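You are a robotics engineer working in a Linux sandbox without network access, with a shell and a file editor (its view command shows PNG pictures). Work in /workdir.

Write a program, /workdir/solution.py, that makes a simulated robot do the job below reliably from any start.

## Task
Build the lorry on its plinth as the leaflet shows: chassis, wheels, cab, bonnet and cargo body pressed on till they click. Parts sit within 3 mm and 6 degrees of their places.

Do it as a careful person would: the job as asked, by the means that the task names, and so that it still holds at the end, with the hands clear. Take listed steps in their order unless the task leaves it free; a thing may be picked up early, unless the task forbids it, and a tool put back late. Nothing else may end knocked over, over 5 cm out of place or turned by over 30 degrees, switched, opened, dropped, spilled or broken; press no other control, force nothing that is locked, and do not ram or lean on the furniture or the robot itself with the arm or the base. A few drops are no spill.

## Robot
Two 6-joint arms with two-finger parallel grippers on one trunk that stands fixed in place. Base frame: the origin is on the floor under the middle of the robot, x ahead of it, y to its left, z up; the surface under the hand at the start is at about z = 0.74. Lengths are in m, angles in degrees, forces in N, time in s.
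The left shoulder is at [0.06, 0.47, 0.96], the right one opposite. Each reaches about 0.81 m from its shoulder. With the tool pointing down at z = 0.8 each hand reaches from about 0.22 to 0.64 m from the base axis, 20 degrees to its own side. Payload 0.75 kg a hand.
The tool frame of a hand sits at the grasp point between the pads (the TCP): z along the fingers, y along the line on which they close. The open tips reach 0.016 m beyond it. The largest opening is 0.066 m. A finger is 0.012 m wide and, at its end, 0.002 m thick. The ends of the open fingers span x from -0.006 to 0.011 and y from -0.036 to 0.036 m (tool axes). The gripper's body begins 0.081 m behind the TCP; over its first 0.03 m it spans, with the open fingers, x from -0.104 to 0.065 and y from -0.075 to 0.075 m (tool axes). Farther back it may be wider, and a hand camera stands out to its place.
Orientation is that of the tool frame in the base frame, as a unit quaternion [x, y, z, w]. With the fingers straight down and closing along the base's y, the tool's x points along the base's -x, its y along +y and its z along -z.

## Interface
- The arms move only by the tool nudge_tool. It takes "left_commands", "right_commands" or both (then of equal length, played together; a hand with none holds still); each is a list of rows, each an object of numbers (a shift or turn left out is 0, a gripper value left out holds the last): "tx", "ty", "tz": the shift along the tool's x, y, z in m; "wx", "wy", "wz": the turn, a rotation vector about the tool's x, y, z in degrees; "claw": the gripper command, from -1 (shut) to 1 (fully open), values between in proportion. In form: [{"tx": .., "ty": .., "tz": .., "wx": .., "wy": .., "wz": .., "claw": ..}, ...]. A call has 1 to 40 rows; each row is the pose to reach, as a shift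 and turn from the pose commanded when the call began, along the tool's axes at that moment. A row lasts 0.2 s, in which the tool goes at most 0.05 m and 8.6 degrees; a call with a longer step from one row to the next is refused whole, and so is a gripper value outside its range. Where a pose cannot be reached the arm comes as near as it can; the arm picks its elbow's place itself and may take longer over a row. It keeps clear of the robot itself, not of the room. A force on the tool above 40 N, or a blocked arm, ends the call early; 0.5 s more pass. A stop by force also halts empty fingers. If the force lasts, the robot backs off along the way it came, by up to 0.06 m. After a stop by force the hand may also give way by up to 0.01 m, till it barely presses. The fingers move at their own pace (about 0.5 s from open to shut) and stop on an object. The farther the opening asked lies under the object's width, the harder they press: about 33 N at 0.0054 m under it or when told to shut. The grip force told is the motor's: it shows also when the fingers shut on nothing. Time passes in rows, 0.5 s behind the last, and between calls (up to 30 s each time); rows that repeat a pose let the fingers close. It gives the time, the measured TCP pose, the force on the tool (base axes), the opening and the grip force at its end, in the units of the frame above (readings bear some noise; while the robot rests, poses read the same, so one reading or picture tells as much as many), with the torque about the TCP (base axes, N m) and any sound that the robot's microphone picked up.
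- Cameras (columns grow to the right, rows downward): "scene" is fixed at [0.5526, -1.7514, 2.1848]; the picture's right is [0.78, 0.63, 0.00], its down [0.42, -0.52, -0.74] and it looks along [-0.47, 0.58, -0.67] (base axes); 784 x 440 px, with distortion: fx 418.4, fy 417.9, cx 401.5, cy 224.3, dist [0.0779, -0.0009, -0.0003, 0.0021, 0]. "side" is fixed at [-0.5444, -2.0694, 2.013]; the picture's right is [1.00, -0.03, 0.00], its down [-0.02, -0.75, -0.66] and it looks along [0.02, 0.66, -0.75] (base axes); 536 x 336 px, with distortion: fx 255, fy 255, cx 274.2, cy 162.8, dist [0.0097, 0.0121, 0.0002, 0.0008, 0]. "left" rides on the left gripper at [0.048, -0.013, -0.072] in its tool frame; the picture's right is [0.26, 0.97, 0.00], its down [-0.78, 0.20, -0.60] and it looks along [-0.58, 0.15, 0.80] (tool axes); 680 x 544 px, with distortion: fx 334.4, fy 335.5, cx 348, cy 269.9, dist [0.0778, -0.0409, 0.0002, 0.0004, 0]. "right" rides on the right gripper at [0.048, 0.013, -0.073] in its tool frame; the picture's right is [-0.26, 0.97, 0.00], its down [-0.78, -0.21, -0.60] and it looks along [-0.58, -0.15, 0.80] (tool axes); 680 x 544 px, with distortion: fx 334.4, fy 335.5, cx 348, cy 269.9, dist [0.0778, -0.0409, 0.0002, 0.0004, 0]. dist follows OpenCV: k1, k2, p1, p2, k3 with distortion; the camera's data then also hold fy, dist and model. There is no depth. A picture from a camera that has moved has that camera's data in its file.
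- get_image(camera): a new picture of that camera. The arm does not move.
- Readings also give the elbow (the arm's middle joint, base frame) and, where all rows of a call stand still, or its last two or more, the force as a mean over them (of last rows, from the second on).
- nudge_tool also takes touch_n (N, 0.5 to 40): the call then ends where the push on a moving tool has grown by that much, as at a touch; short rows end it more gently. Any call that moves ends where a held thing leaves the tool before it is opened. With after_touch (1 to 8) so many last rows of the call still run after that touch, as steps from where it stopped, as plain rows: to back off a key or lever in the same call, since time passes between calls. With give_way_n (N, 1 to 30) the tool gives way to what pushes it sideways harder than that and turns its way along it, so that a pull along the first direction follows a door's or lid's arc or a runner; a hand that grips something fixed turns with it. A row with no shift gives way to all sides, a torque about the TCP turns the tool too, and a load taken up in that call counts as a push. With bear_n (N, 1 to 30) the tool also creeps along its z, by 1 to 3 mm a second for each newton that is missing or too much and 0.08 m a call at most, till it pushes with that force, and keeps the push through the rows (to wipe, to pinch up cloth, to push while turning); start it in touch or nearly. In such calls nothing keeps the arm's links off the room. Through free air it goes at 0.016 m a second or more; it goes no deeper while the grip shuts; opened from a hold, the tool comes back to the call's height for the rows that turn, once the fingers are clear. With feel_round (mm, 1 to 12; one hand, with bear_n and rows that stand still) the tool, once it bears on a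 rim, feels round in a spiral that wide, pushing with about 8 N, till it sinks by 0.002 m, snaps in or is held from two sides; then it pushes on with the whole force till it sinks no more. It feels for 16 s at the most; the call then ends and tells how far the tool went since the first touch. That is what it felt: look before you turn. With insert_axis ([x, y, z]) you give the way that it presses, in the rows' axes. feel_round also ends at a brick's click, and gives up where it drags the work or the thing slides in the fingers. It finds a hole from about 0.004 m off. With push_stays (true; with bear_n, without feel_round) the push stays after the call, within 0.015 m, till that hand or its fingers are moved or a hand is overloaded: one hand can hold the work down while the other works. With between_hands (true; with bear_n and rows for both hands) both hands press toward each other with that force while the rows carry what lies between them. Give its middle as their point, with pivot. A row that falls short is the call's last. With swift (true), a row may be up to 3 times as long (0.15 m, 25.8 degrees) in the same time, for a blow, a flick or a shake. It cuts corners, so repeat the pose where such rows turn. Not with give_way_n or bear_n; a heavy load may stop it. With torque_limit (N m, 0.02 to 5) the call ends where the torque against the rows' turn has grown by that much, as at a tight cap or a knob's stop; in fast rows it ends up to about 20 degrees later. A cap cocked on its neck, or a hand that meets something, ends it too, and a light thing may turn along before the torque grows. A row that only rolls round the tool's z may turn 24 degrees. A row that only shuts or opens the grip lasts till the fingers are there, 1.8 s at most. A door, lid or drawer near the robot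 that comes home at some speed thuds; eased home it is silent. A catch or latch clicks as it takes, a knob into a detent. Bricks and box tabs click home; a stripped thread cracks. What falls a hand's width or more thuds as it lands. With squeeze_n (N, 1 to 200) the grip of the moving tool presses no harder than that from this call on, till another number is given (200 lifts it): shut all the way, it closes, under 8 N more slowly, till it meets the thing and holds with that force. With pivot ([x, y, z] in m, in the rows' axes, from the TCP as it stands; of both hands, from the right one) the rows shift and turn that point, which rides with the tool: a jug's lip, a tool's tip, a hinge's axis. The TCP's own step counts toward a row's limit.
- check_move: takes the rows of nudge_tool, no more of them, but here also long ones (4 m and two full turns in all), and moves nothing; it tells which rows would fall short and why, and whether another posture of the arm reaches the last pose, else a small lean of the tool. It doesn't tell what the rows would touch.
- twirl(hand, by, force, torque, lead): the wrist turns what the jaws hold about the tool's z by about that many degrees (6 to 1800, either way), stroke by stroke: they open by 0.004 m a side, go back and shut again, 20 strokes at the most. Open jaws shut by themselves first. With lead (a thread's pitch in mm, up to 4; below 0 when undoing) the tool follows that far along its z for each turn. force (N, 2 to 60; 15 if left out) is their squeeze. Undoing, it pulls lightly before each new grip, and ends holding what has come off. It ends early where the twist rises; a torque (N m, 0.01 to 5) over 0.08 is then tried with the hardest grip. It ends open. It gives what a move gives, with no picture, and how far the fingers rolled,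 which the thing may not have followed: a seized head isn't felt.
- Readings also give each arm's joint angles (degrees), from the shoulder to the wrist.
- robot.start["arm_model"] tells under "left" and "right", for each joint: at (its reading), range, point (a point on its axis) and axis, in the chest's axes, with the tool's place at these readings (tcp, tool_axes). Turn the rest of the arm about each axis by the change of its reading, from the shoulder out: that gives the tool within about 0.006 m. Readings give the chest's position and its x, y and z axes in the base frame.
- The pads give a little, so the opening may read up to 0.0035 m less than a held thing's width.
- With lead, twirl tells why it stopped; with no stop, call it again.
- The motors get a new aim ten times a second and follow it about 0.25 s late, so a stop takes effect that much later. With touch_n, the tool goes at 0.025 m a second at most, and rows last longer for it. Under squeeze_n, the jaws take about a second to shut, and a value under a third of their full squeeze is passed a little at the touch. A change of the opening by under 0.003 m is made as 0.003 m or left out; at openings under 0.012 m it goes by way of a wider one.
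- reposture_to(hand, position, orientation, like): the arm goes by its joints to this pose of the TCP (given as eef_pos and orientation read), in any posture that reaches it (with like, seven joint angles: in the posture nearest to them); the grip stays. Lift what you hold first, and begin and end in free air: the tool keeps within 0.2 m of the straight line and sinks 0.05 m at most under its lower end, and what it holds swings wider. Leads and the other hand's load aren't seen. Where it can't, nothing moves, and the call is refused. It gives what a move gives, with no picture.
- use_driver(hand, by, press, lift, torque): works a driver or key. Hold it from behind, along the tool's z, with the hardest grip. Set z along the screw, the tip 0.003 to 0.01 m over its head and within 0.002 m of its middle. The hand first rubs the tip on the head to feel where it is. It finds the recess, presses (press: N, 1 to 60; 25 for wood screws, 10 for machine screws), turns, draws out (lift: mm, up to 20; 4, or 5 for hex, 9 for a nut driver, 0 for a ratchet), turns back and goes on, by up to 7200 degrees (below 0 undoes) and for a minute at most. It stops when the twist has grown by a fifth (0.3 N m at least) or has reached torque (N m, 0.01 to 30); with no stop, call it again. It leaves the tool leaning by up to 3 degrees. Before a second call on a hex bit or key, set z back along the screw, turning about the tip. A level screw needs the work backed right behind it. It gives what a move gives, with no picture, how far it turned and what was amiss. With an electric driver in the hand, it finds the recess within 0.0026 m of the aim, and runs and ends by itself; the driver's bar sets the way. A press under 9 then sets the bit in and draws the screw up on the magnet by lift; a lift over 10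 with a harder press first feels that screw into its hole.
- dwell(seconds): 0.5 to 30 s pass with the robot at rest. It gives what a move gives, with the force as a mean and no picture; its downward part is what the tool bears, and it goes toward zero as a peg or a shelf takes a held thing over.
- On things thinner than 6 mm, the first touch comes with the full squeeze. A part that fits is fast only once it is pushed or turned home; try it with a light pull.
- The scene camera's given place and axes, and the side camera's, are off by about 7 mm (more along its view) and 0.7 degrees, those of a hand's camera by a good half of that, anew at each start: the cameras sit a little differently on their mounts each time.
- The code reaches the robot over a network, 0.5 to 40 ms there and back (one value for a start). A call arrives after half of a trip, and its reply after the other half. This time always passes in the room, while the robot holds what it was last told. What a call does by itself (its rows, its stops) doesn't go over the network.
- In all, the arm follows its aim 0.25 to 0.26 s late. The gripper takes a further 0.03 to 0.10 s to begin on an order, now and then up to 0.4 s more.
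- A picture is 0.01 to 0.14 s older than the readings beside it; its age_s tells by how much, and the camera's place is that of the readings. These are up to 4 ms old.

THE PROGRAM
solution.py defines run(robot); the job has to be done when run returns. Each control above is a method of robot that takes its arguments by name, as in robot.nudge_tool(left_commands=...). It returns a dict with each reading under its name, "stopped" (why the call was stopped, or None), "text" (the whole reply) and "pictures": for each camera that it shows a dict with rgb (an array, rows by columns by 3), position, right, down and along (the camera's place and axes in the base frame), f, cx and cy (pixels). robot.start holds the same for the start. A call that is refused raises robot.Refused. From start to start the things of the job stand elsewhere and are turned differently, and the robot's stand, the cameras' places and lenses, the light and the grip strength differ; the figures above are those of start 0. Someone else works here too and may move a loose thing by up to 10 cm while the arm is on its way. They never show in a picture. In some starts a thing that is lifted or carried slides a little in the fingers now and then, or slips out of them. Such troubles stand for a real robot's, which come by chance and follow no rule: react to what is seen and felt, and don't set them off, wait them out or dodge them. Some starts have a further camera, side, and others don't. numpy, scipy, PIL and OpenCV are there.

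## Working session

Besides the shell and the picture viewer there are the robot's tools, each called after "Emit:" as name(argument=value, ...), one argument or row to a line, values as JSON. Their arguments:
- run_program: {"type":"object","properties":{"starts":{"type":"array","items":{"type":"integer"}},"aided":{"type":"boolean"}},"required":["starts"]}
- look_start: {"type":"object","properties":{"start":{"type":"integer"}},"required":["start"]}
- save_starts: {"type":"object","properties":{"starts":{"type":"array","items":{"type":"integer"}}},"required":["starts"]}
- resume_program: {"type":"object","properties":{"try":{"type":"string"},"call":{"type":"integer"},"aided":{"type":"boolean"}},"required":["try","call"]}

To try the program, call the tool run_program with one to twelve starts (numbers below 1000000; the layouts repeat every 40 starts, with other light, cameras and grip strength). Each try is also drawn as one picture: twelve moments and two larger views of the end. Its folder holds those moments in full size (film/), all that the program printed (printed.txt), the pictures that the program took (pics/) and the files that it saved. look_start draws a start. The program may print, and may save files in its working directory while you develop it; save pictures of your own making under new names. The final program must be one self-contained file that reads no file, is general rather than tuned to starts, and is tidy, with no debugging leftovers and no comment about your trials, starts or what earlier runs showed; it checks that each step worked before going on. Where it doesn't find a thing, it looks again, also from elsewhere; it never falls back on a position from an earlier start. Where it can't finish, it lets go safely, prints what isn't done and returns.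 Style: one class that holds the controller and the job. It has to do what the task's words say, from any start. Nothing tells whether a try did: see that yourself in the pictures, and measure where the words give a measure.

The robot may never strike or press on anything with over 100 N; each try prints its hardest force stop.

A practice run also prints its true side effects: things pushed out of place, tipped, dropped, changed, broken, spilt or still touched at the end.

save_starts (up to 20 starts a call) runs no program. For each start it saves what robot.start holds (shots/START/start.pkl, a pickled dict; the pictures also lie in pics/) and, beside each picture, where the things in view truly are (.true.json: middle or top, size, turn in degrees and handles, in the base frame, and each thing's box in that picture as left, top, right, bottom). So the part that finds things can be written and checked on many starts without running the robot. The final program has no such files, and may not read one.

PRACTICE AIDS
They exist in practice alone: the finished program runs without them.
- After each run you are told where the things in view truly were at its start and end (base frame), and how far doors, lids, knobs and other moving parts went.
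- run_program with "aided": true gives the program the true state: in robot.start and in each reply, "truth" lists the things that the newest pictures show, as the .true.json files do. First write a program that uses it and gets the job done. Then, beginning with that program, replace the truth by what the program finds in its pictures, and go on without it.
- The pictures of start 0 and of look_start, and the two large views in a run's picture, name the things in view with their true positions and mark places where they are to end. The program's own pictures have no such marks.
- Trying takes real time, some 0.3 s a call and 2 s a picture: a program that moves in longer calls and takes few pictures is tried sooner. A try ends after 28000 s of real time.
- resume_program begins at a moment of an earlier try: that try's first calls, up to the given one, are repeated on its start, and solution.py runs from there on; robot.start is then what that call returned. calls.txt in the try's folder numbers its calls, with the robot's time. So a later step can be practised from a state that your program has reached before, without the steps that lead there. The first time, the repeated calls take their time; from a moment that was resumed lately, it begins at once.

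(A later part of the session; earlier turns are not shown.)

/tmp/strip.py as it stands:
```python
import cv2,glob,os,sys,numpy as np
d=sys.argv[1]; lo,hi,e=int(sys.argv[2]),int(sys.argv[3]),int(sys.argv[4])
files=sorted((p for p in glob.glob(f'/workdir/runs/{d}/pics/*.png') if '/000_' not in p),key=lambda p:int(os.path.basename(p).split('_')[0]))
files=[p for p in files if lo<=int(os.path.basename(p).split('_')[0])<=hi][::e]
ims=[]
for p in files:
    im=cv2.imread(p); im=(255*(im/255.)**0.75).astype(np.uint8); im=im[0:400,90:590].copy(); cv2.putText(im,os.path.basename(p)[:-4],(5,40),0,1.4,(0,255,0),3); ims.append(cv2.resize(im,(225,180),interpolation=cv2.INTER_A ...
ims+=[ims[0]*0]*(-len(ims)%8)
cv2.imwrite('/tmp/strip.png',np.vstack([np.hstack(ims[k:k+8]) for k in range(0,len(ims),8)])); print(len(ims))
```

View /tmp/pick.png

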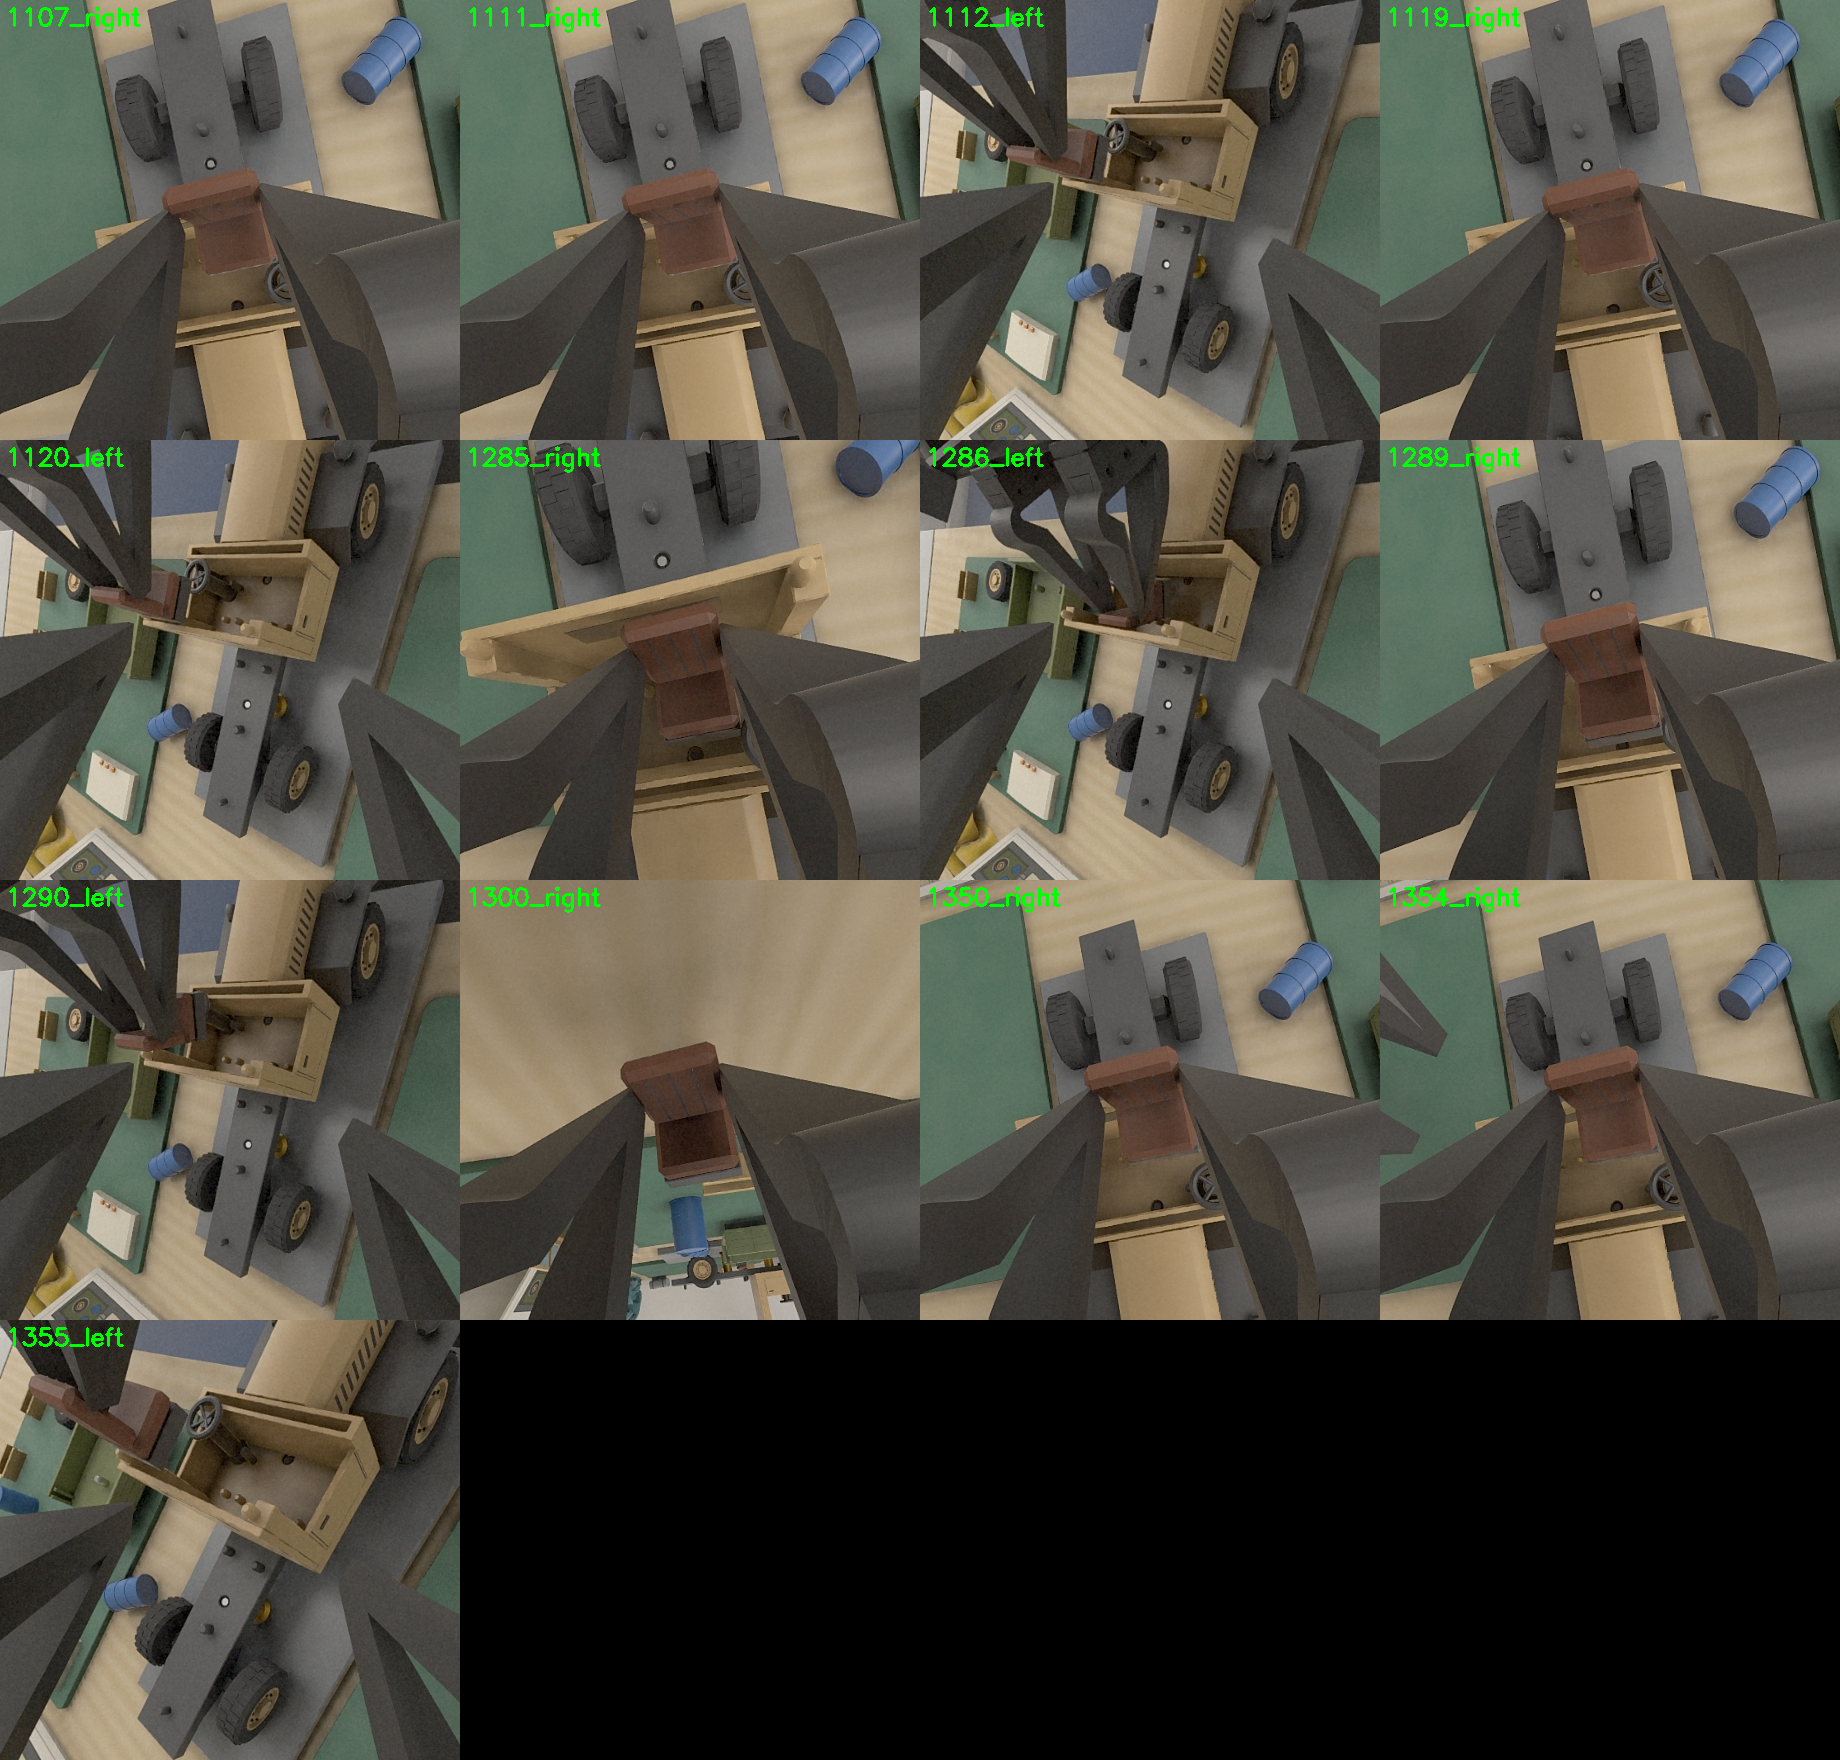

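```bash
cd /workdir && sed -n 1,152p src/g_move.py; sed -n 203,307p src/g_move.py
```

```text
    # ------------------------------------------------------------ moving

    def play(self, tracks):
        """Sends (arm, commanded poses) tracks in step; tells whether they ran to their end."""
        length = max(len(poses) for _, poses in tracks)
        for begin in range(0, length, 40):
            rows, ends = {}, []
            for arm, poses in tracks:
                poses = [poses[min(k, len(poses) - 1)] for k in range(begin, min(begin + 40, length))]
                shifts = [gap(arm.command, T) * ([1] * 3 + [180 / np.pi] * 3) for T in poses]
                rows[arm.name + '_commands'] = [
                    dict(zip(('tx', 'ty', 'tz', 'wx', 'wy', 'wz'), map(float, v)), claw=arm.claw) for v in shifts]
                ends.append(poses[-1])
            self.read(self.robot.nudge_tool(**rows))
            text, stopped = self.reply['text'], self.reply['stopped']
            for (arm, _), end in zip(tracks, ends):
                arm.command = arm.reading if stopped else end
                arm.adrift |= bool(stopped) or 'out of reach' in text
            if stopped:
                return False
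        return True

    def drive(self, tracks):
        """Plays tracks that have to run to their end."""
        if not self.play([(arm, self.bridged(arm.command, poses)) for arm, poses in tracks]):
            self.fail(self.reply['stopped'])

    def lead(self, arm, q, drift):
        """How far the command has to lead soft joints that drift up (1), down (-1) or not at all."""
        sag = np.array([[[0, 0.85, 0.2, 0.2, 0.2, 0]], [[0, 0.3, 0.2, 0.2, 0.2, 0]]]) * gravity_load(arm.side, q)
        falling, rising = arm.lag[:, None] - sag
        return (rising + falling) / 2 + drift * (rising - falling) / 2

    def track(self, arm, waypoints, pace, force=np.zeros(3)):
        """Commanded poses that take the readings through the waypoints, and the joints' drift at the end."""
        path = [arm.q]
        for q in waypoints:
            tools = forward(arm.side, np.linspace(path[-1], q, 9)).tool
            strides = np.linalg.norm(np.reshape([gap(A, B) for A, B in zip(tools, tools[1:])], (-1, 2, 3)), axis=2)
            path += list(np.linspace(path[-1], q, int(8 * (strides / [0.032, 0.11]).max() / pace) + 2)[1:])
        drifts = [np.zeros(6)]
        for change in np.diff(path, axis=0):
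            drifts.append(np.clip(drifts[-1] + change / 0.1, -1, 1))
        path, drifts = np.array(path[1:] + path[-1:] * 2), np.array(drifts[1:] + drifts[-1:] + drifts[:1])
        commands = path + self.lead(arm, path, drifts) + give(arm.side, path, force, TIP)
        return forward(arm.side, commands).tool, drifts[-2]

    @staticmethod
    def bridged(start, poses):
        """The poses, with others in between wherever a row would be too long."""
        rows = [start]
        for T in poses:
            last, v = rows[-1], gap(rows[-1], T)
            count = int(max(np.linalg.norm(v[:3]) / 0.048, np.linalg.norm(v[3:]) / 0.145)) + 1
            rows += [last @ step(v * k / count) for k in range(1, count + 1)]
        return rows[1:]

    def follow(self, arm, waypoints, pace=1.0, learn=True):
        poses, drift = self.track(arm, waypoints, pace)
        self.drive([(arm, poses)])
        if learn:
            arm.lag += 0.3 * np.clip(waypoints[-1] - arm.q, -0.4, 0.4) * np.array([drift == -1, drift == 1])

    def line(self, arm, T):
        """Waypoints of the straight way to T, as far as the arm reaches."""
        start = self.tool(arm)
        v = gap(start, T)
        count = int(np.linalg.norm(v[:3]) / 0.012) + 1
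        q = self.joints(arm, np.array([start @ step(v * k / count) for k in range(1, count + 1)]))
        return list(q[np.cumprod(joint_room(q) > -4) > 0]) or [arm.q]

    def settle(self, arm, T, within):
        """Goes straight to a pose nearby, and corrects until the readings agree; tells whether the way was free.

        Small corrections spare the shoulder, which sticks the most."""
        way, least = unit(gap(self.tool(arm), T)[:3]), np.inf
        for rounds in range(6):
            error, change = gap(self.tool(arm), T), self.joints(arm, T) - arm.q
            off, turned = np.linalg.norm(error.reshape(2, 3), axis=1)
            least = min(least, np.linalg.norm(error[:3] - way * min(error[:3] @ way, 0)))
            if off < within and turned < 0.018 or rounds > (2 if least > BLOCKED else 4):
                break
            if rounds and abs(change[1]) < 0.6:
                rates = point_rates(arm.side, arm.q, PINCH_POINT) * np.repeat([1, 0.06], 3)[:, None]
                self.follow(arm, [arm.q + np.linalg.lstsq(rates * (np.arange(6) != 1), rates @ change, None)[0]], 0.4)
            else:
                self.follow(arm, self.line(arm, T), 0.4)
        return least < BLOCKED

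    def open_to(self, arm, width):
        arm.claw = float(np.clip(2 * width / FULL_OPENING - 1, -1, 1))
        self.drive([(arm, [arm.command] * 2)])

    def park(self, arm):
        """Takes an arm out of the way; there, an absolute move makes its commanded pose known again."""
        if arm.command is not None and np.abs(arm.q - PARK).max() > 4:
            self.travel(arm, PARK)
        if arm.adrift:
            arm.command, arm.adrift = forward(arm.side, PARK).tool, False
            self.read(self.robot.reposture_to(
                hand=arm.name, position=arm.command[:3, 3].tolist(), like=np.insert(PARK, 2, 0).tolist(),
                orientation=Rotation.from_matrix(arm.command[:3, :3]).as_quat().tolist()))

    def exert(self, arm, T, force, point):
        """Pushes with a point of the tool, so that the tool keeps the pose T for all that its joints give."""
        q = self.joints(arm, T)[None]
        bend = give(arm.side, q, force, point)
        command = forward(arm.side, q + bend + self.lead(arm, q, np.clip(bend / 0.2, -1, 1))).tool[0]
        self.drive([(arm, [arm.command @ step(gap(arm.command, command) / 2), command, command])])

    def push(self, arm, way, point, forces):
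        """Pushes along a way, harder and harder, till it clicks or gives way; level pushes slant down, never up."""
        start, extra, sounds = self.tool(arm), np.zeros(3), self.snaps + self.pops
        slanted = way - Z * 0.25 * (1 + way[2])
        for force in forces:
            shift = self.tool(arm)[:3, 3] - start[:3, 3]
            ahead, slip = way * (shift @ way), shift - way * (shift @ way)
            if self.snaps + self.pops > sounds or np.linalg.norm(ahead + 0.6 * slip) > 0.008:
                break
            wanted = slanted * force - SLIP_STIFFNESS * slip
            self.exert(arm, pose(ahead) @ start, wanted + extra, point)
            extra = np.clip(extra + 0.6 * np.clip(wanted + arm.force, -5, 5), -10, (10, 10, -10 * way[2]))

    def lean(self, arm, degrees):
        """Sets the joints' aims so far from where they would rest."""
        q = arm.q[None]
        way = gap(arm.command, forward(arm.side, q + self.lead(arm, q, 0) + degrees).tool[0])
        shares = np.linspace(0, 1, int(np.linalg.norm(way[:3]) / 0.012) + 2)[1:]
        self.drive([(arm, [arm.command @ step(way * share) for share in shares])])

    def relax(self, arm, force=np.zeros(3)):
        self.lean(arm, give(arm.side, arm.q, force, PINCH_POINT))

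    def band(self, arm):
        """The middle and the half width of the leads within which an arm's joints stick."""
        middle, edge = self.lead(arm, np.array([arm.q] * 2), np.c_[0:2])
        return middle, 0.85 * (edge - middle)

    def steer(self, arm, point, wanted, bias):
        """The plain shift of the command that makes the sticking joints move a point as wanted, and their changes."""
        rates, (middle, half) = point_rates(arm.side, arm.q, point), self.band(arm)
        lead, shift = np.clip(joints_for(arm.side, arm.command) - arm.q - middle - bias, -half, half), np.zeros(3)
        for reach in (0.002, 0.001, 0.0005, 0.0002):
            shifts = shift + reach * self.scatter
            leads = lead + shifts @ np.linalg.inv(rates)[:, :3].T
            changes = leads - (1 - CREEPING) * np.clip(leads, -half, half)
            errors = (changes @ rates.T - np.r_[wanted, 0, 0, 0]) * np.repeat([1, 0.04], 3)
            k = ((errors ** 2).sum(1) + 0.01 * (shifts ** 2).sum(1)).argmin()
            shift = shifts[k]
        return shift, changes[k]

        """The least gap between the items and an arm, with the body that it holds, at each of many readings."""
        chain = forward(arm.side, q + self.misreading(arm, q))
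        points, radii = self.hand_balls(width)
        if load:
            extra = apply(load.T, load.form.points[load.form.lottery < 0.25])
            points, radii = np.vstack([points, extra]), np.r_[radii, np.zeros(len(extra))]
        forearms = pose(chain.points[:, 2], chain.axes[:, 3, :, None] * -arm.side * Z)
        return np.minimum(clearance(items, chain.tool, points, radii, limit),
                          clearance(items, forearms, np.linspace(0 * Z, FOREARM * Z, 8), 0.04, limit))

    def route(self, arm, q):
        """Waypoints of the lowest clear way to a reading, with the hand drawn back at its ends if need be; or none."""
        items, options = self.obstacles([arm.held]) + self.limbs(self.other(arm)), []
        for backs in ((0, 0), (0, 0.07), (0.07, 0), (0.07, 0.07)):
            ends = [self.joints(arm, self.tool(arm, end) @ pose(-Z * back)) if back else end
                    for end, back in zip((arm.q, q), backs)]
            if any(back and joint_room(end) < -3 for end, back in zip(ends, backs)):
                continue
            for height in (0, 0.05, 0.1, 0.16, 0.22):
                top = self.tool(arm, np.array(ends))[:, 2, 3].max() + height
                route = [arm.q, ends[0]] + [self.raised(arm, end, top) for end in ends if height] + [ends[1], q]
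                route = route[:1] + [b for a, b in zip(route, route[1:]) if a is not b]
                path = np.vstack([np.linspace(a, b, int(np.abs(b - a).max() / 1.5) + 2)
                                  for a, b in zip(route, route[1:])])
                gaps = self.room(arm, path, arm.width, items, 0.025, arm.held)
                tips = self.tool(arm, path)[:, :3, 3]
                wanted = np.minimum(*[gaps[k] - 0.002 + 0.15 * np.linalg.norm(tips - tips[k], axis=1) for k in (0, -1)])
                if gaps.min() > min(gaps[0], gaps[-1], 0.002) - 0.001:
                    options.append(((gaps - np.minimum(wanted, 0.024)).min(), route))
                    if options[-1][0] > 0:
                        break
            if options:
                return max(options, key=lambda option: option[0])[1][1:]
        return []

    def travel(self, arm, q):
        """Goes a clear way to a reading; if there is none, by way of the parking place or with the other arm parked."""
        route = self.route(arm, q)
        if not route:
            mover = self.other(arm) if q is PARK else arm
            self.follow(mover, self.route(mover, PARK) or self.fail('no clear way'))
        self.follow(arm, route or self.route(arm, q) or self.fail('no clear way'))

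    def raised(self, arm, q, level):
        """A reading with the tool above where it is at q: straight up as far as it reaches, then from the shoulder."""
        T = self.tool(arm, q)
        for share in (1, 0.7, 0.4, 0):
            higher = self.joints(arm, pose(Z * share * (level - T[2, 3])) @ T)
            if joint_room(higher) > -3 and np.abs(higher - q).max() < 50:
                break
        reach = np.hypot(T[0, 3] - 0.06, T[1, 3] - 0.47 * arm.side)
        return higher - np.eye(6)[1] * np.degrees((1 - share) * (level - T[2, 3]) / reach)

    def face(self, arm, target, sights, turned=0.0, avoid=()):
        """Makes the camera look at a point, by the cheapest sight that the arm can take; tells whether it could."""
        lens, tools, costs = arm.mount @ pose(rotation=turn(X, 16)), [], []
        for direction, distance, cost in sights:
            rolls = Rotation.align_vectors([direction], [Z])[0].as_matrix() @ about(Z, np.arange(0, 360, 15))
            tools += list(pose(target - direction * distance, rolls) @ inverse(lens))
            costs += [cost] * len(rolls)
        q = self.joints(arm, np.array(tools))
        costs = costs + 0.7 * np.abs(q[:, 3]) + 0.5 * np.abs(q[:, 5] - turned) + 1e4 * (joint_room(q) < 4)
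        items = self.obstacles([arm.held]) + self.limbs(self.other(arm)) + list(avoid)
        for some in np.array_split(np.argsort(costs)[:(costs < 1e4).sum()], 20):
            clear = some[self.room(arm, q[some], arm.width, items, 0.03, arm.held) > 0.029] if len(some) else some
            route = self.route(arm, q[clear[0]]) if len(clear) else []
            if route:
                self.follow(arm, route)
                return True
        return False

    def watch(self, holder, carrier, T):
        """Brings the free hand to where it sees a part go onto its carrier at T; returns the arms that see it."""
        arm, body, spot = self.other(holder), holder.held, (T @ holder.held.T)[:3, 3]
        marks = [apply(self.where(thing), thing.form.points) for thing in (body, carrier)]
        marks = [points[np.argsort(np.linalg.norm(points - spot, axis=1) * self.random.random(len(points)))[:120]]
                 for points in marks]
        items, own = self.items() + self.limbs(holder), unit(spot - (T @ holder.mount)[:3, 3])
        directions = [turn(Z, heading) @ turn(Y, dip) @ X for heading in range(0, 360, 20) for dip in (22, 36, 50)]
        merits = []
        for direction in directions:
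            eye = spot - direction * 0.2
            shown = [(cast(items, eye, unit(points - eye)).t > np.linalg.norm(points - eye, axis=1) - 0.001).mean()
                     for points in marks]
            merits.append(np.sqrt(np.prod(np.add(shown, 0.01))) * (0.3 + np.linalg.norm(np.cross(direction, own))))
        sights = [(direction, distance, 300 * (1 - merit / max(merits)) + 900 * distance)
                  for direction, merit in zip(directions, merits) for distance in (0.17, 0.21, 0.26, 0.32)]
        ahead = [limb for back in (0, HOVER) for limb in self.limbs(holder, self.joints(holder, T @ pose(-Z * back)))]
        self.open_freely(arm, FULL_OPENING)
        return [holder, arm] if self.face(arm, spot, sights, avoid=ahead) else [holder]

    def back_off(self, arm):
        """Draws the hand back along its fingers or upward, whichever is clearer."""
        T, items = self.tool(arm), self.obstacles([arm.held])
        ways = [self.line(arm, pose(way * HOVER) @ T) for way in (-T[:3, 2], unit(Z - T[:3, 2]), Z)]
        gaps = [self.room(arm, np.array(way), arm.width, items, 0.005, arm.held).min() + 5e-4 * len(way)
                for way in ways]
        self.follow(arm, ways[int(np.argmax(gaps))], 0.3, learn=False)

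    def open_freely(self, arm, width):
        """Opens or shuts an empty hand, drawing it back first where the fingers lack room."""
        for _ in range(2):
            if self.room(arm, arm.q[None], width, self.obstacles())[0] < 0.005:
                self.back_off(arm)
        self.open_to(arm, width)
```

```bash
cd /workdir && python3 /tmp/strip.py 042_start93 950 2000 2
```

```text
64
```

View /tmp/strip.png

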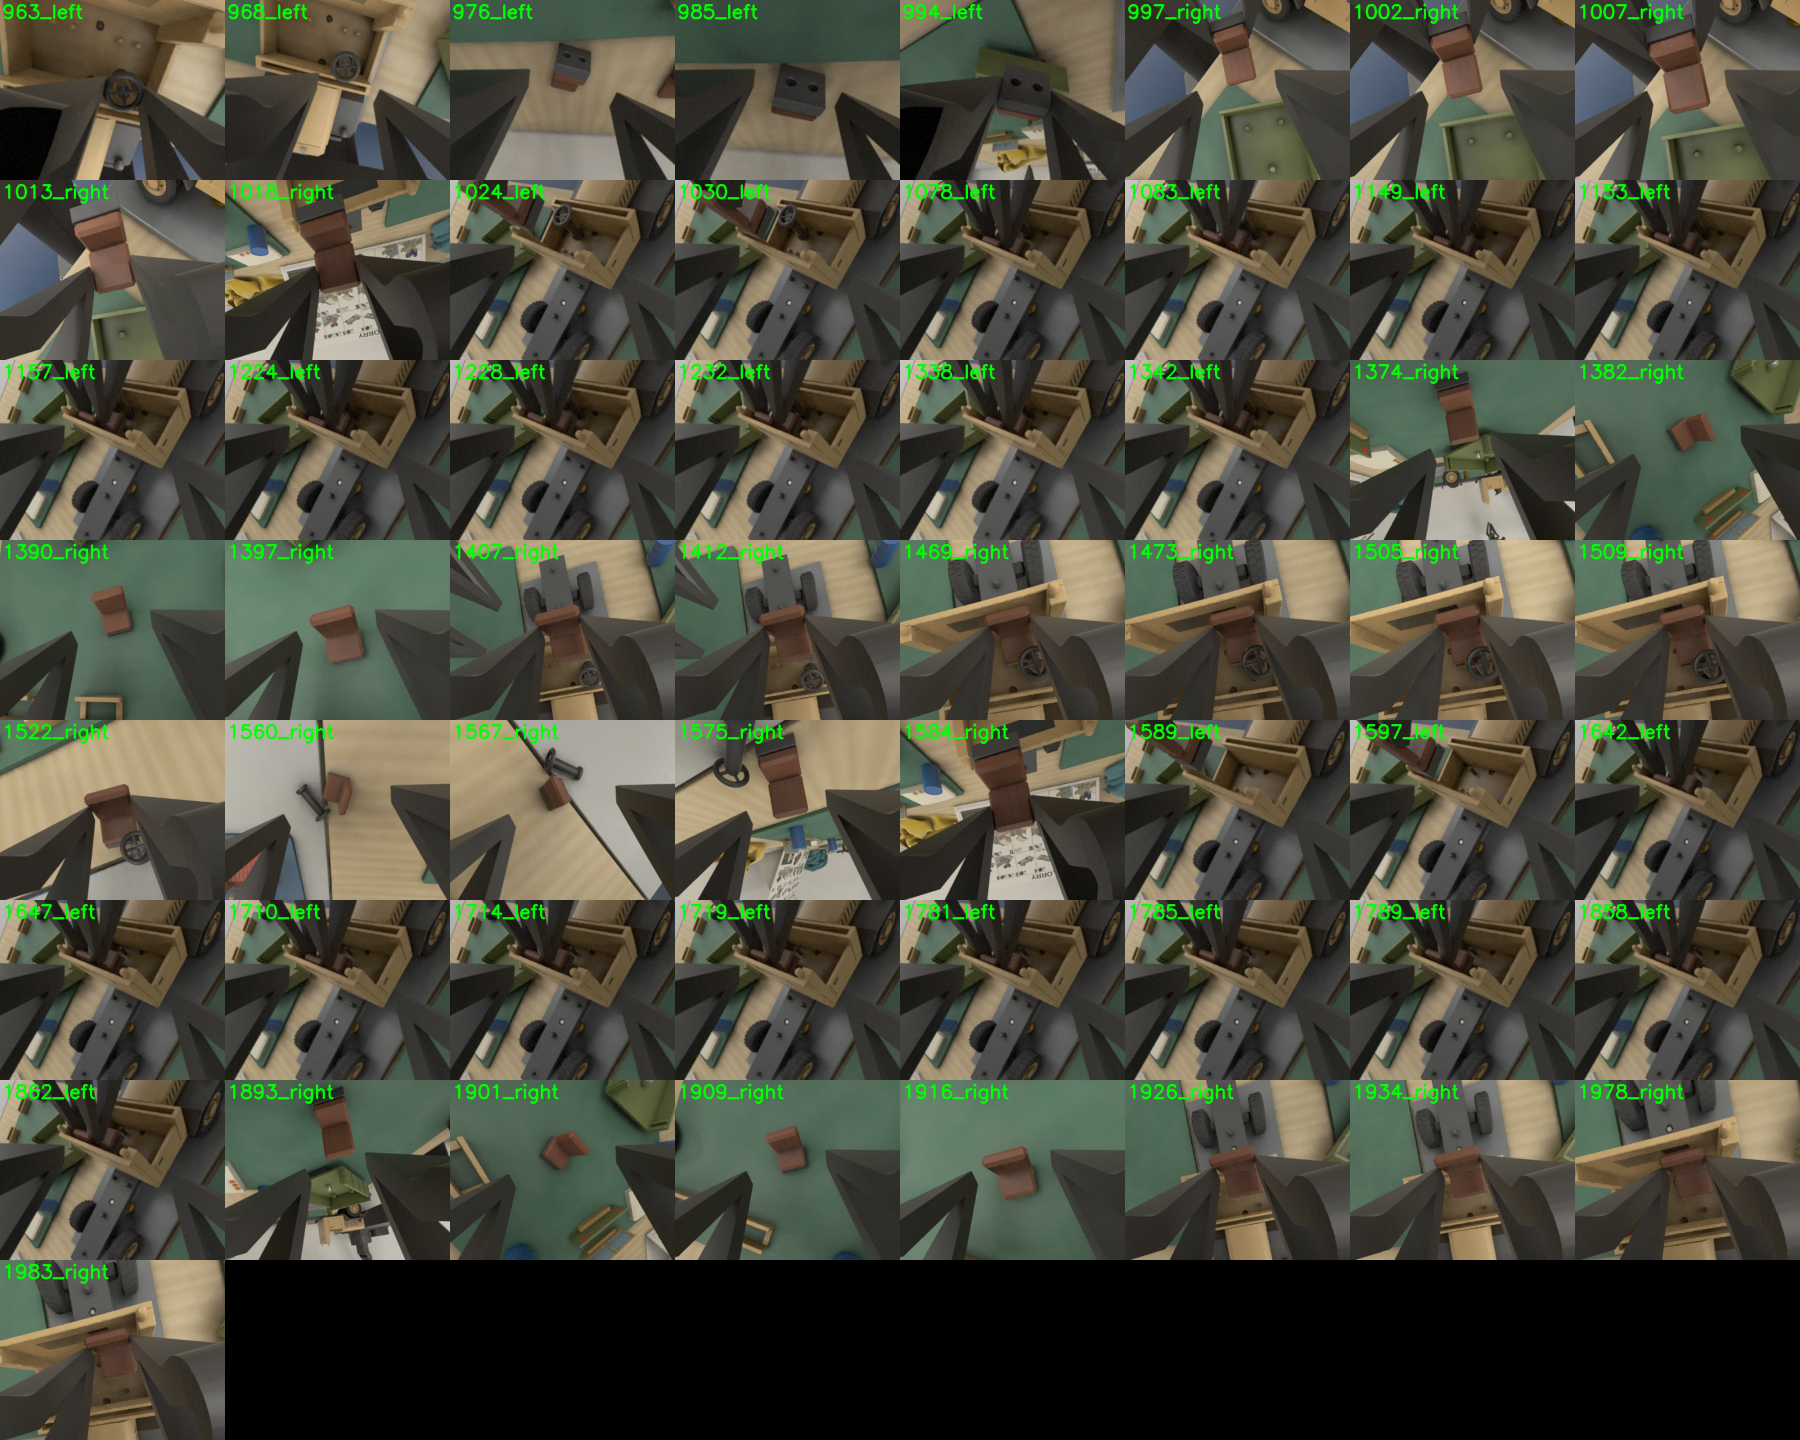

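```bash
cd /workdir && cat src/f_find.py
```

```text
    # ------------------------------------------------------------ finding things

    def match_slab(self, view, body, paint, around, radius):
        """The place near a point where a flat rectangular body covers the most of its colour in a view."""
        cell, half = 0.005, np.linalg.norm(body.form.high[:2]) + 0.005
        count, inner = 2 * int((half + radius) / cell) + 1, 2 * int(half / cell) + 1
        ground = (pixel_grid((0, 0), (count, count), 1) - count // 2) * cell + around[:2]
        points = apply(inverse(self.camera(view)), np.c_[ground, np.full(len(ground), TABLE + 0.01)])
        uv = pixels(view, points)
        seen = sample(view.tones, uv.reshape(count, count, 2)).reshape(-1, 3)
        hit = cast(self.scene(view)[0][:4], np.zeros(3), unit(points))
        chroma = np.linalg.norm((seen - view.cast - TONES[PAINTS.index(paint)])[:, 1:], axis=1)
        votes = np.clip((0.16 - chroma) * 20, -1, 1) * (usable(view, uv) & (hit.item < 0) & (points[:, 2] > 0.05))
        best = None
        for yaw in np.arange(-12, 13, 1.5):
            local = np.abs((pixel_grid((0, 0), (inner, inner), 1) - inner // 2) * cell @ turn(Z, yaw)[:2, :2])
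            beyond = (local - body.form.high[:2]).max(1)
            template = np.where(beyond < 0, 0.3 + (beyond > -0.025), -1.0 * (beyond < 0.02))
            scores = cv2.matchTemplate(np.float32(votes).reshape(count, -1), np.float32(template).reshape(inner, -1),
                                       cv2.TM_CCORR)
            _, score, _, at = cv2.minMaxLoc(scores)
            if best is None or score > best[0]:
                best = score, pose(np.r_[around[:2] + (np.array(at) - len(scores) // 2) * cell, TABLE], turn(Z, yaw))
        return best[1]

    def refit(self, views, schedule):
        """Calibrates the views' arms afresh on the mats and the plinth."""
        cameras = [self.camera(view) for view in views]
        for view, camera in zip(views, cameras):
            k = slice(view.arm.slot, view.arm.slot + 24)
            view.arm.calibration[:], self.covariance[k], self.covariance[:, k] = 0, 0, 0
            self.covariance[k, k] = np.diag(CALIBRATION ** 2)
            view.error = gap(self.tool(view.arm, view.q), camera @ inverse(view.arm.mount))
        for body in self.bodies:
            self.doubt(body, (40, 40, 0.1), (0.02, 0.02, 5))
        self.adjust(views, schedule)

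    def find_mat(self, arm):
        """Looks at an arm's mat from several sides, which also shows how far the arm's readings are off."""
        mat, views, mirror = self.add_body(arm.name + ' mat'), [], np.array([1, arm.side, 1])
        target = np.array([0.44, 0.06 + 0.28 * arm.side, TABLE])
        for offset, along, distance, turned in MAT_VIEWS:
            if not self.face(arm, target + offset * mirror, sights_along(along * mirror, distance), turned):
                self.fail('no place to look from')
            view, = self.look([arm])
            place = self.match_slab(view, mat, 'mat', target, 0.16 if not views else 0.07 if len(views) < 3 else 0.02)
            if not views:
                mat.T, mat.found = place, True
            tool = self.tool(arm, view.q)
            view.error = gap(tool, mat.T @ inverse(place) @ tool) * (len(views) < 3)
            views.append(view)
            if len(views) <= 3:
                self.refit(views, WIDEST_FIT)
            target = mat.T[:3, 3]
            for _, T in self.furniture if arm is self.left else ():
                T[:2, 3] = target[:2]
        self.refit(views, WIDE_FIT)
        self.mats.append(mat)
        self.park(arm)
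        return views

    def survey(self):
        """Finds the mats, the plinth and the parts."""
        self.bodies, self.mats, self.covariance = [], [], self.covariance[:48, :48]
        self.make_way(None)
        views = self.find_mat(self.left)
        self.mats[0].found = False
        views += self.find_mat(self.right)
        self.mats[0].found = True
        self.plinth = self.add_body('plinth')
        between = (self.mats[0].T + self.mats[1].T)[:3, 3] / 2
        self.plinth.T = self.match_slab(views[len(MAT_VIEWS) - 1], self.plinth, 'slate', between, 0.05)
        self.plinth.found = True
        self.refit(views, WIDEST_FIT)
        self.find_parts(views)
        for body in self.bodies:
            body.home = body.T
            body.sure |= body.kind not in PINCHES

    def ground(self, places):
        """The height of the table, mat or plinth at each of many places."""
        height = np.full(len(places), TABLE)
        for slab in self.mats + [self.plinth]:
            over = (np.abs((places[:, :2] - slab.T[:2, 3]) @ slab.T[:2, :2]) < slab.form.high[:2]).all(1)
            height[over] = TABLE + slab.form.highs[0, 2]
        return height

    def mask(self, view, body=None):
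        """Notes where a view shows bare backdrop, or strikes one more body out of that."""
        rays = sight(view, pixel_grid((0, 0), view.size, 2))
        items, owners = self.scene(view)
        if body:
            view.open &= cast([item for item, owner in zip(items, owners) if owner is body], np.zeros(3), rays).item < 0
            return
        furniture = [(form, inverse(self.camera(view)) @ T) for form, T in self.furniture[1:]]
        hit = cast(items + furniture, np.zeros(3), rays)
        fixed = [self.table[0]] + [body.form for body in self.mats + [self.plinth]]
        view.open = np.isin(hit.item, [k for k, ((form, _), owner) in enumerate(zip(items, owners))
                                       if any(form is other for other in fixed) or getattr(owner, 'fitted', False)])
        view.backdrop = np.maximum(plausibility(view, hit.paint, 1.7) + 0.8, -2.6)

    def guesses(self, body, looks, places, askew):
        """The likeliest ways in which a part lies at one of the places, flat or askew on top of other things."""
        form, random, count = body.form, np.random.default_rng(0), 12000 * (1 + askew)
        turns, heights = map(np.array, zip(*form.rests))
        leans = int(form.size < LARGE and not askew)

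        def poses(g):
            """Middles and turns for rows of x, y, yaw, rest, leaning on a slab's edge, height and two tilts."""
            rest, arm = g[:, 3].astype(int), 0.3 * form.size * g[:, 4:5]
            levels = np.array([self.ground(g[:, :2] + arm * way) for way in ((0, 1), (0, -1), (-1, 0), (1, 0))])
            tilts = (levels[::2] - levels[1::2]).T * 2 / form.size + g[:, 6:]
            turned = Rotation.from_rotvec(np.c_[tilts, np.zeros(len(g))]).as_matrix() @ about(Z, g[:, 2]) @ turns[rest]
            return np.c_[g[:, :2], levels.mean(0) + heights[rest] + np.abs(g[:, 5])], turned

        points = np.c_[places, self.ground(places) + 0.012 + 0.03 * askew]
        hints = [sample(cv2.blur(maps.max(0), (5, 5)), pixels(view, apply(inverse(camera), points))[:, None] / 2)
                 for view, maps, camera in looks]
        odds = np.mean(hints, 0).ravel() ** 2 + 1e-4
        spread = np.r_[form.size, form.size, 110, 0, 0, askew * np.array([0.08, 1.5, 1.5])]
        g = np.c_[places[random.choice(len(places), count, p=odds / odds.sum())], random.uniform(0, 360, count),
                  random.integers(0, len(turns), count), random.integers(0, 1 + leans, count),
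                  random.normal(size=(count, 3)) * askew * [0.05, 0.2, 0.2]]
        for detail, keep, jitter in SIFTINGS[:2] * askew + SIFTINGS + [(150, 5 + 3 * leans, 0)]:
            middles, turned = poses(g)
            merits = sum(support(*look, form, middles, turned, detail) for look in looks) * (1 + 0.12 * (g[:, 3] == 0))
            order = np.argsort(-merits)
            g = g[order[distinct(body.kind, form.size, middles[order], turned[order], keep)]]
            if jitter:
                g = np.vstack([g, np.c_[g[:, :4], leans - g[:, 4], g[:, 5:]]]
                              + [g + random.normal(size=g.shape) * spread * jitter for _ in range(30)])
        return [pose(middle, R) @ pose(-centre(form)) for middle, R in zip(*poses(g))]

    def rate(self, body, looks, T, askew):
        """Fits a part from a guessed pose, and rates the result by its colours and edges."""
        body.parent, body.T, body.found, large = None, T, True, body.form.size > LARGE
        if large and not askew:
            self.doubt(body, (6, 6, 0.1), (0.05, 0.05, 6))
        else:
            self.doubt(body, (4, 4, 2 + 2 * askew), (5, 5, 8))
        self.adjust([look[0] for look in looks], WIDE_FIT if large or askew else FINE_FIT, only=body)
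        colours = sum(coverage(view, maps, body.form, inverse(camera) @ body.T) for view, maps, camera in looks) / 12
        rating = max(colours, 0) * min(body.score / 0.55, 1) + (body.score - 0.3) * body.seen
        return Record(rating=rating * (1 + 0.02 * body.T[2, 2] - 0.05 * askew), colours=colours, score=body.score,
                      seen=body.seen, T=body.T)

    def identify(self, body, views, places=None, poses=(), askew=False):
        """Finds how a part lies, at one of the places or near some poses; returns the ratings of all distinct ways."""
        form, looks = body.form, [(view, evidence(view, body.form), self.camera(view)) for view in views]
        fits = [self.rate(body, looks, T, askew) for T in poses]
        for loosely in range(1 + askew) if places is not None else ():
            fits += [self.rate(body, looks, T, loosely) for T in self.guesses(body, looks, places, loosely)]
        if places is not None:
            best = max(fits, key=lambda fit: fit.rating).T
            middle, variants = apply(best, centre(form)), best[:3, :3] @ QUARTER_TURNS
            restful = (variants[:, 2] @ np.array([R[2] for R, _ in form.rests]).T).max(1)
            variants = variants[restful >= min(0.85, restful.max() - 0.1)]
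            colours = sum(support(*look, form, np.tile(middle, (len(variants), 1)), variants) for look in looks)
            likely = [k for k in np.argsort(-colours) if colours[k] > 0.6 * colours.max() or variants[k, 2, 2] > 0.85]
            turns = np.concatenate([[best[:3, :3]], variants[likely]])
            for k in distinct(body.kind, form.size, np.zeros((len(turns), 3)), turns, 8)[1:]:
                fits.append(self.rate(body, looks, pose(middle, turns[k]) @ pose(-centre(form)), askew))
        fits.sort(key=lambda fit: -fit.rating)
        poses = np.array([fit.T @ pose(centre(form)) for fit in fits])
        body.T, body.score, body.seen = fits[0].T, fits[0].score, fits[0].seen
        self.doubt(body, (2, 2, 1.5), (3, 3, 4))
        return [fits[k] for k in distinct(body.kind, form.size, poses[:, :3, 3], poses[:, :3, :3], 4)]

    def places(self, around, radius):
        """Points on the table near a place."""
        middle = self.table[1][0, 3]
        around = np.array([np.clip(around[0], middle - 0.195, middle + 0.195), around[1]])
        grid = pixel_grid(around - radius, around + radius, 0.004)
        return grid[np.abs(grid[:, 0] - middle) < 0.195]

    def judge(self, body, fits, margin):
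        """Keeps a part as found if its best fit is good, and as sure if no other comes near."""
        body.found = fits[0].score > 0.35 and fits[0].colours > 0
        body.sure = body.found and (len(fits) == 1 or fits[1].rating < margin * fits[0].rating)

    def find_parts(self, views):
        """Finds the parts of the leaflet's steps on and around the mats, the large ones first."""
        self.parts = [self.add_body(kind) for kind, *_ in STEPS]
        for view in views:
            self.mask(view)
        for index in FINDING_ORDER:
            body, side = self.parts[index], int(index in ON_RIGHT_MAT)
            mat, own = self.mats[side], [view for view in views if view.arm is self.arms[side]]
            if index in STANDS:
                place, angle = STANDS[index]
                fits = self.identify(body, own, poses=[mat.T @ pose(np.array(place) / 1000, turn(X, angle))])
            else:
                fits = self.identify(body, own, self.places(mat.T[:3, 3], 0.26))
            self.judge(body, fits, 0.88)
            body.sure &= body.kind != 'drum' or body.T[2, 2] > 0.9
            for view in views:
                self.mask(view, body)

    def free_arm(self, spot):
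        """The nearer empty hand, opened, with the other one out of its way."""
        arm = self.left if spot[1] > 0 else self.right
        arm = self.other(arm) if arm.held else arm
        self.park(self.other(arm))
        self.open_freely(arm, FULL_OPENING)
        return arm

    def look_round(self, spot, distance):
        """Views of a spot from three sides."""
        arm, views = self.free_arm(spot), []
        for along, turned in SPOT_VIEWS:
            if self.face(arm, spot, sights_along(np.array(along) * [1, arm.side, 1], distance), turned):
                views += self.observe([arm], WIDE_FIT)
                self.mask(views[-1])
        return views or self.fail('no place to look from')

    def check_ends(self, body, views):
        """Turns a drum's pose end for end unless its dark hole shows in the bottom rather than in the top."""
        arm, votes, circle = self.free_arm(self.middle(body)), 0, about(Z, np.arange(0, 360, 30)) @ X
        sights = [way for sign in (1, -1) for way in sights_along(sign * 0.9 * body.T[:3, 2] - Z, 0.15)]
        if abs(body.T[2, 2]) < 0.8 and self.face(arm, self.middle(body), sights):
            views = views + self.observe([arm])
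        for view in views:
            T = inverse(self.camera(view)) @ body.T
            for level, sign in ((0, 1), (body.form.high[2], -1)):
                points = apply(T, np.vstack([circle * 0.002, circle * 0.007]) + Z * level)
                facing, uv = sign * unit(points[0]) @ T[:3, 2], pixels(view, points)
                free = cast(self.scene(view)[0], np.zeros(3), unit(points)).t > np.linalg.norm(points, axis=1) - 0.002
                if facing > 0.25 and free.all() and usable(view, uv).all():
                    middle, rim = np.median(sample(view.tones, uv)[:, 0].reshape(2, -1), 1)
                    votes += sign * facing * (rim - middle - 0.12)
        self.note(f'ends {votes:.2f}')  # dev
        if votes < 0:
            body.T = body.T @ pose(Z * body.form.high[2], turn(X, 180))

    def locate(self, body):
        """Looks for a part where it was last, then all over the table, and makes sure of it from close by."""
        self.attach(body, None)
        last = np.r_[self.middle(body)[:2], TABLE + 0.02]
        for spot, radius in [(last, 0.14)] + [(slab.T[:3, 3], 0.28) for slab in self.mats + [self.plinth]]:
            nearby = 0.02
            if not body.found:
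                views = self.look_round(spot, 0.2 + 0.7 * radius)
                fits = self.identify(body, views, self.places(spot, radius), [body.T], True)
                self.judge(body, fits, 0)
                hint = max(fits, key=lambda fit: fit.colours)
                if not body.found and hint.colours > 1000 * body.form.size:
                    body.T, body.found, nearby = hint.T, True, 0.04
            if body.found:
                spot, body.hidden = self.middle(body), True
                try:
                    views = self.look_round(spot, 0.13 + 0.6 * body.form.size)
                finally:
                    body.hidden = False
                self.judge(body, self.identify(body, views, self.places(spot, nearby), [body.T], True), np.inf)
            if body.sure:
                return self.check_ends(body, views) if body.kind == 'drum' else None
        self.fail('the ' + body.kind + ' is nowhere to be seen')
```

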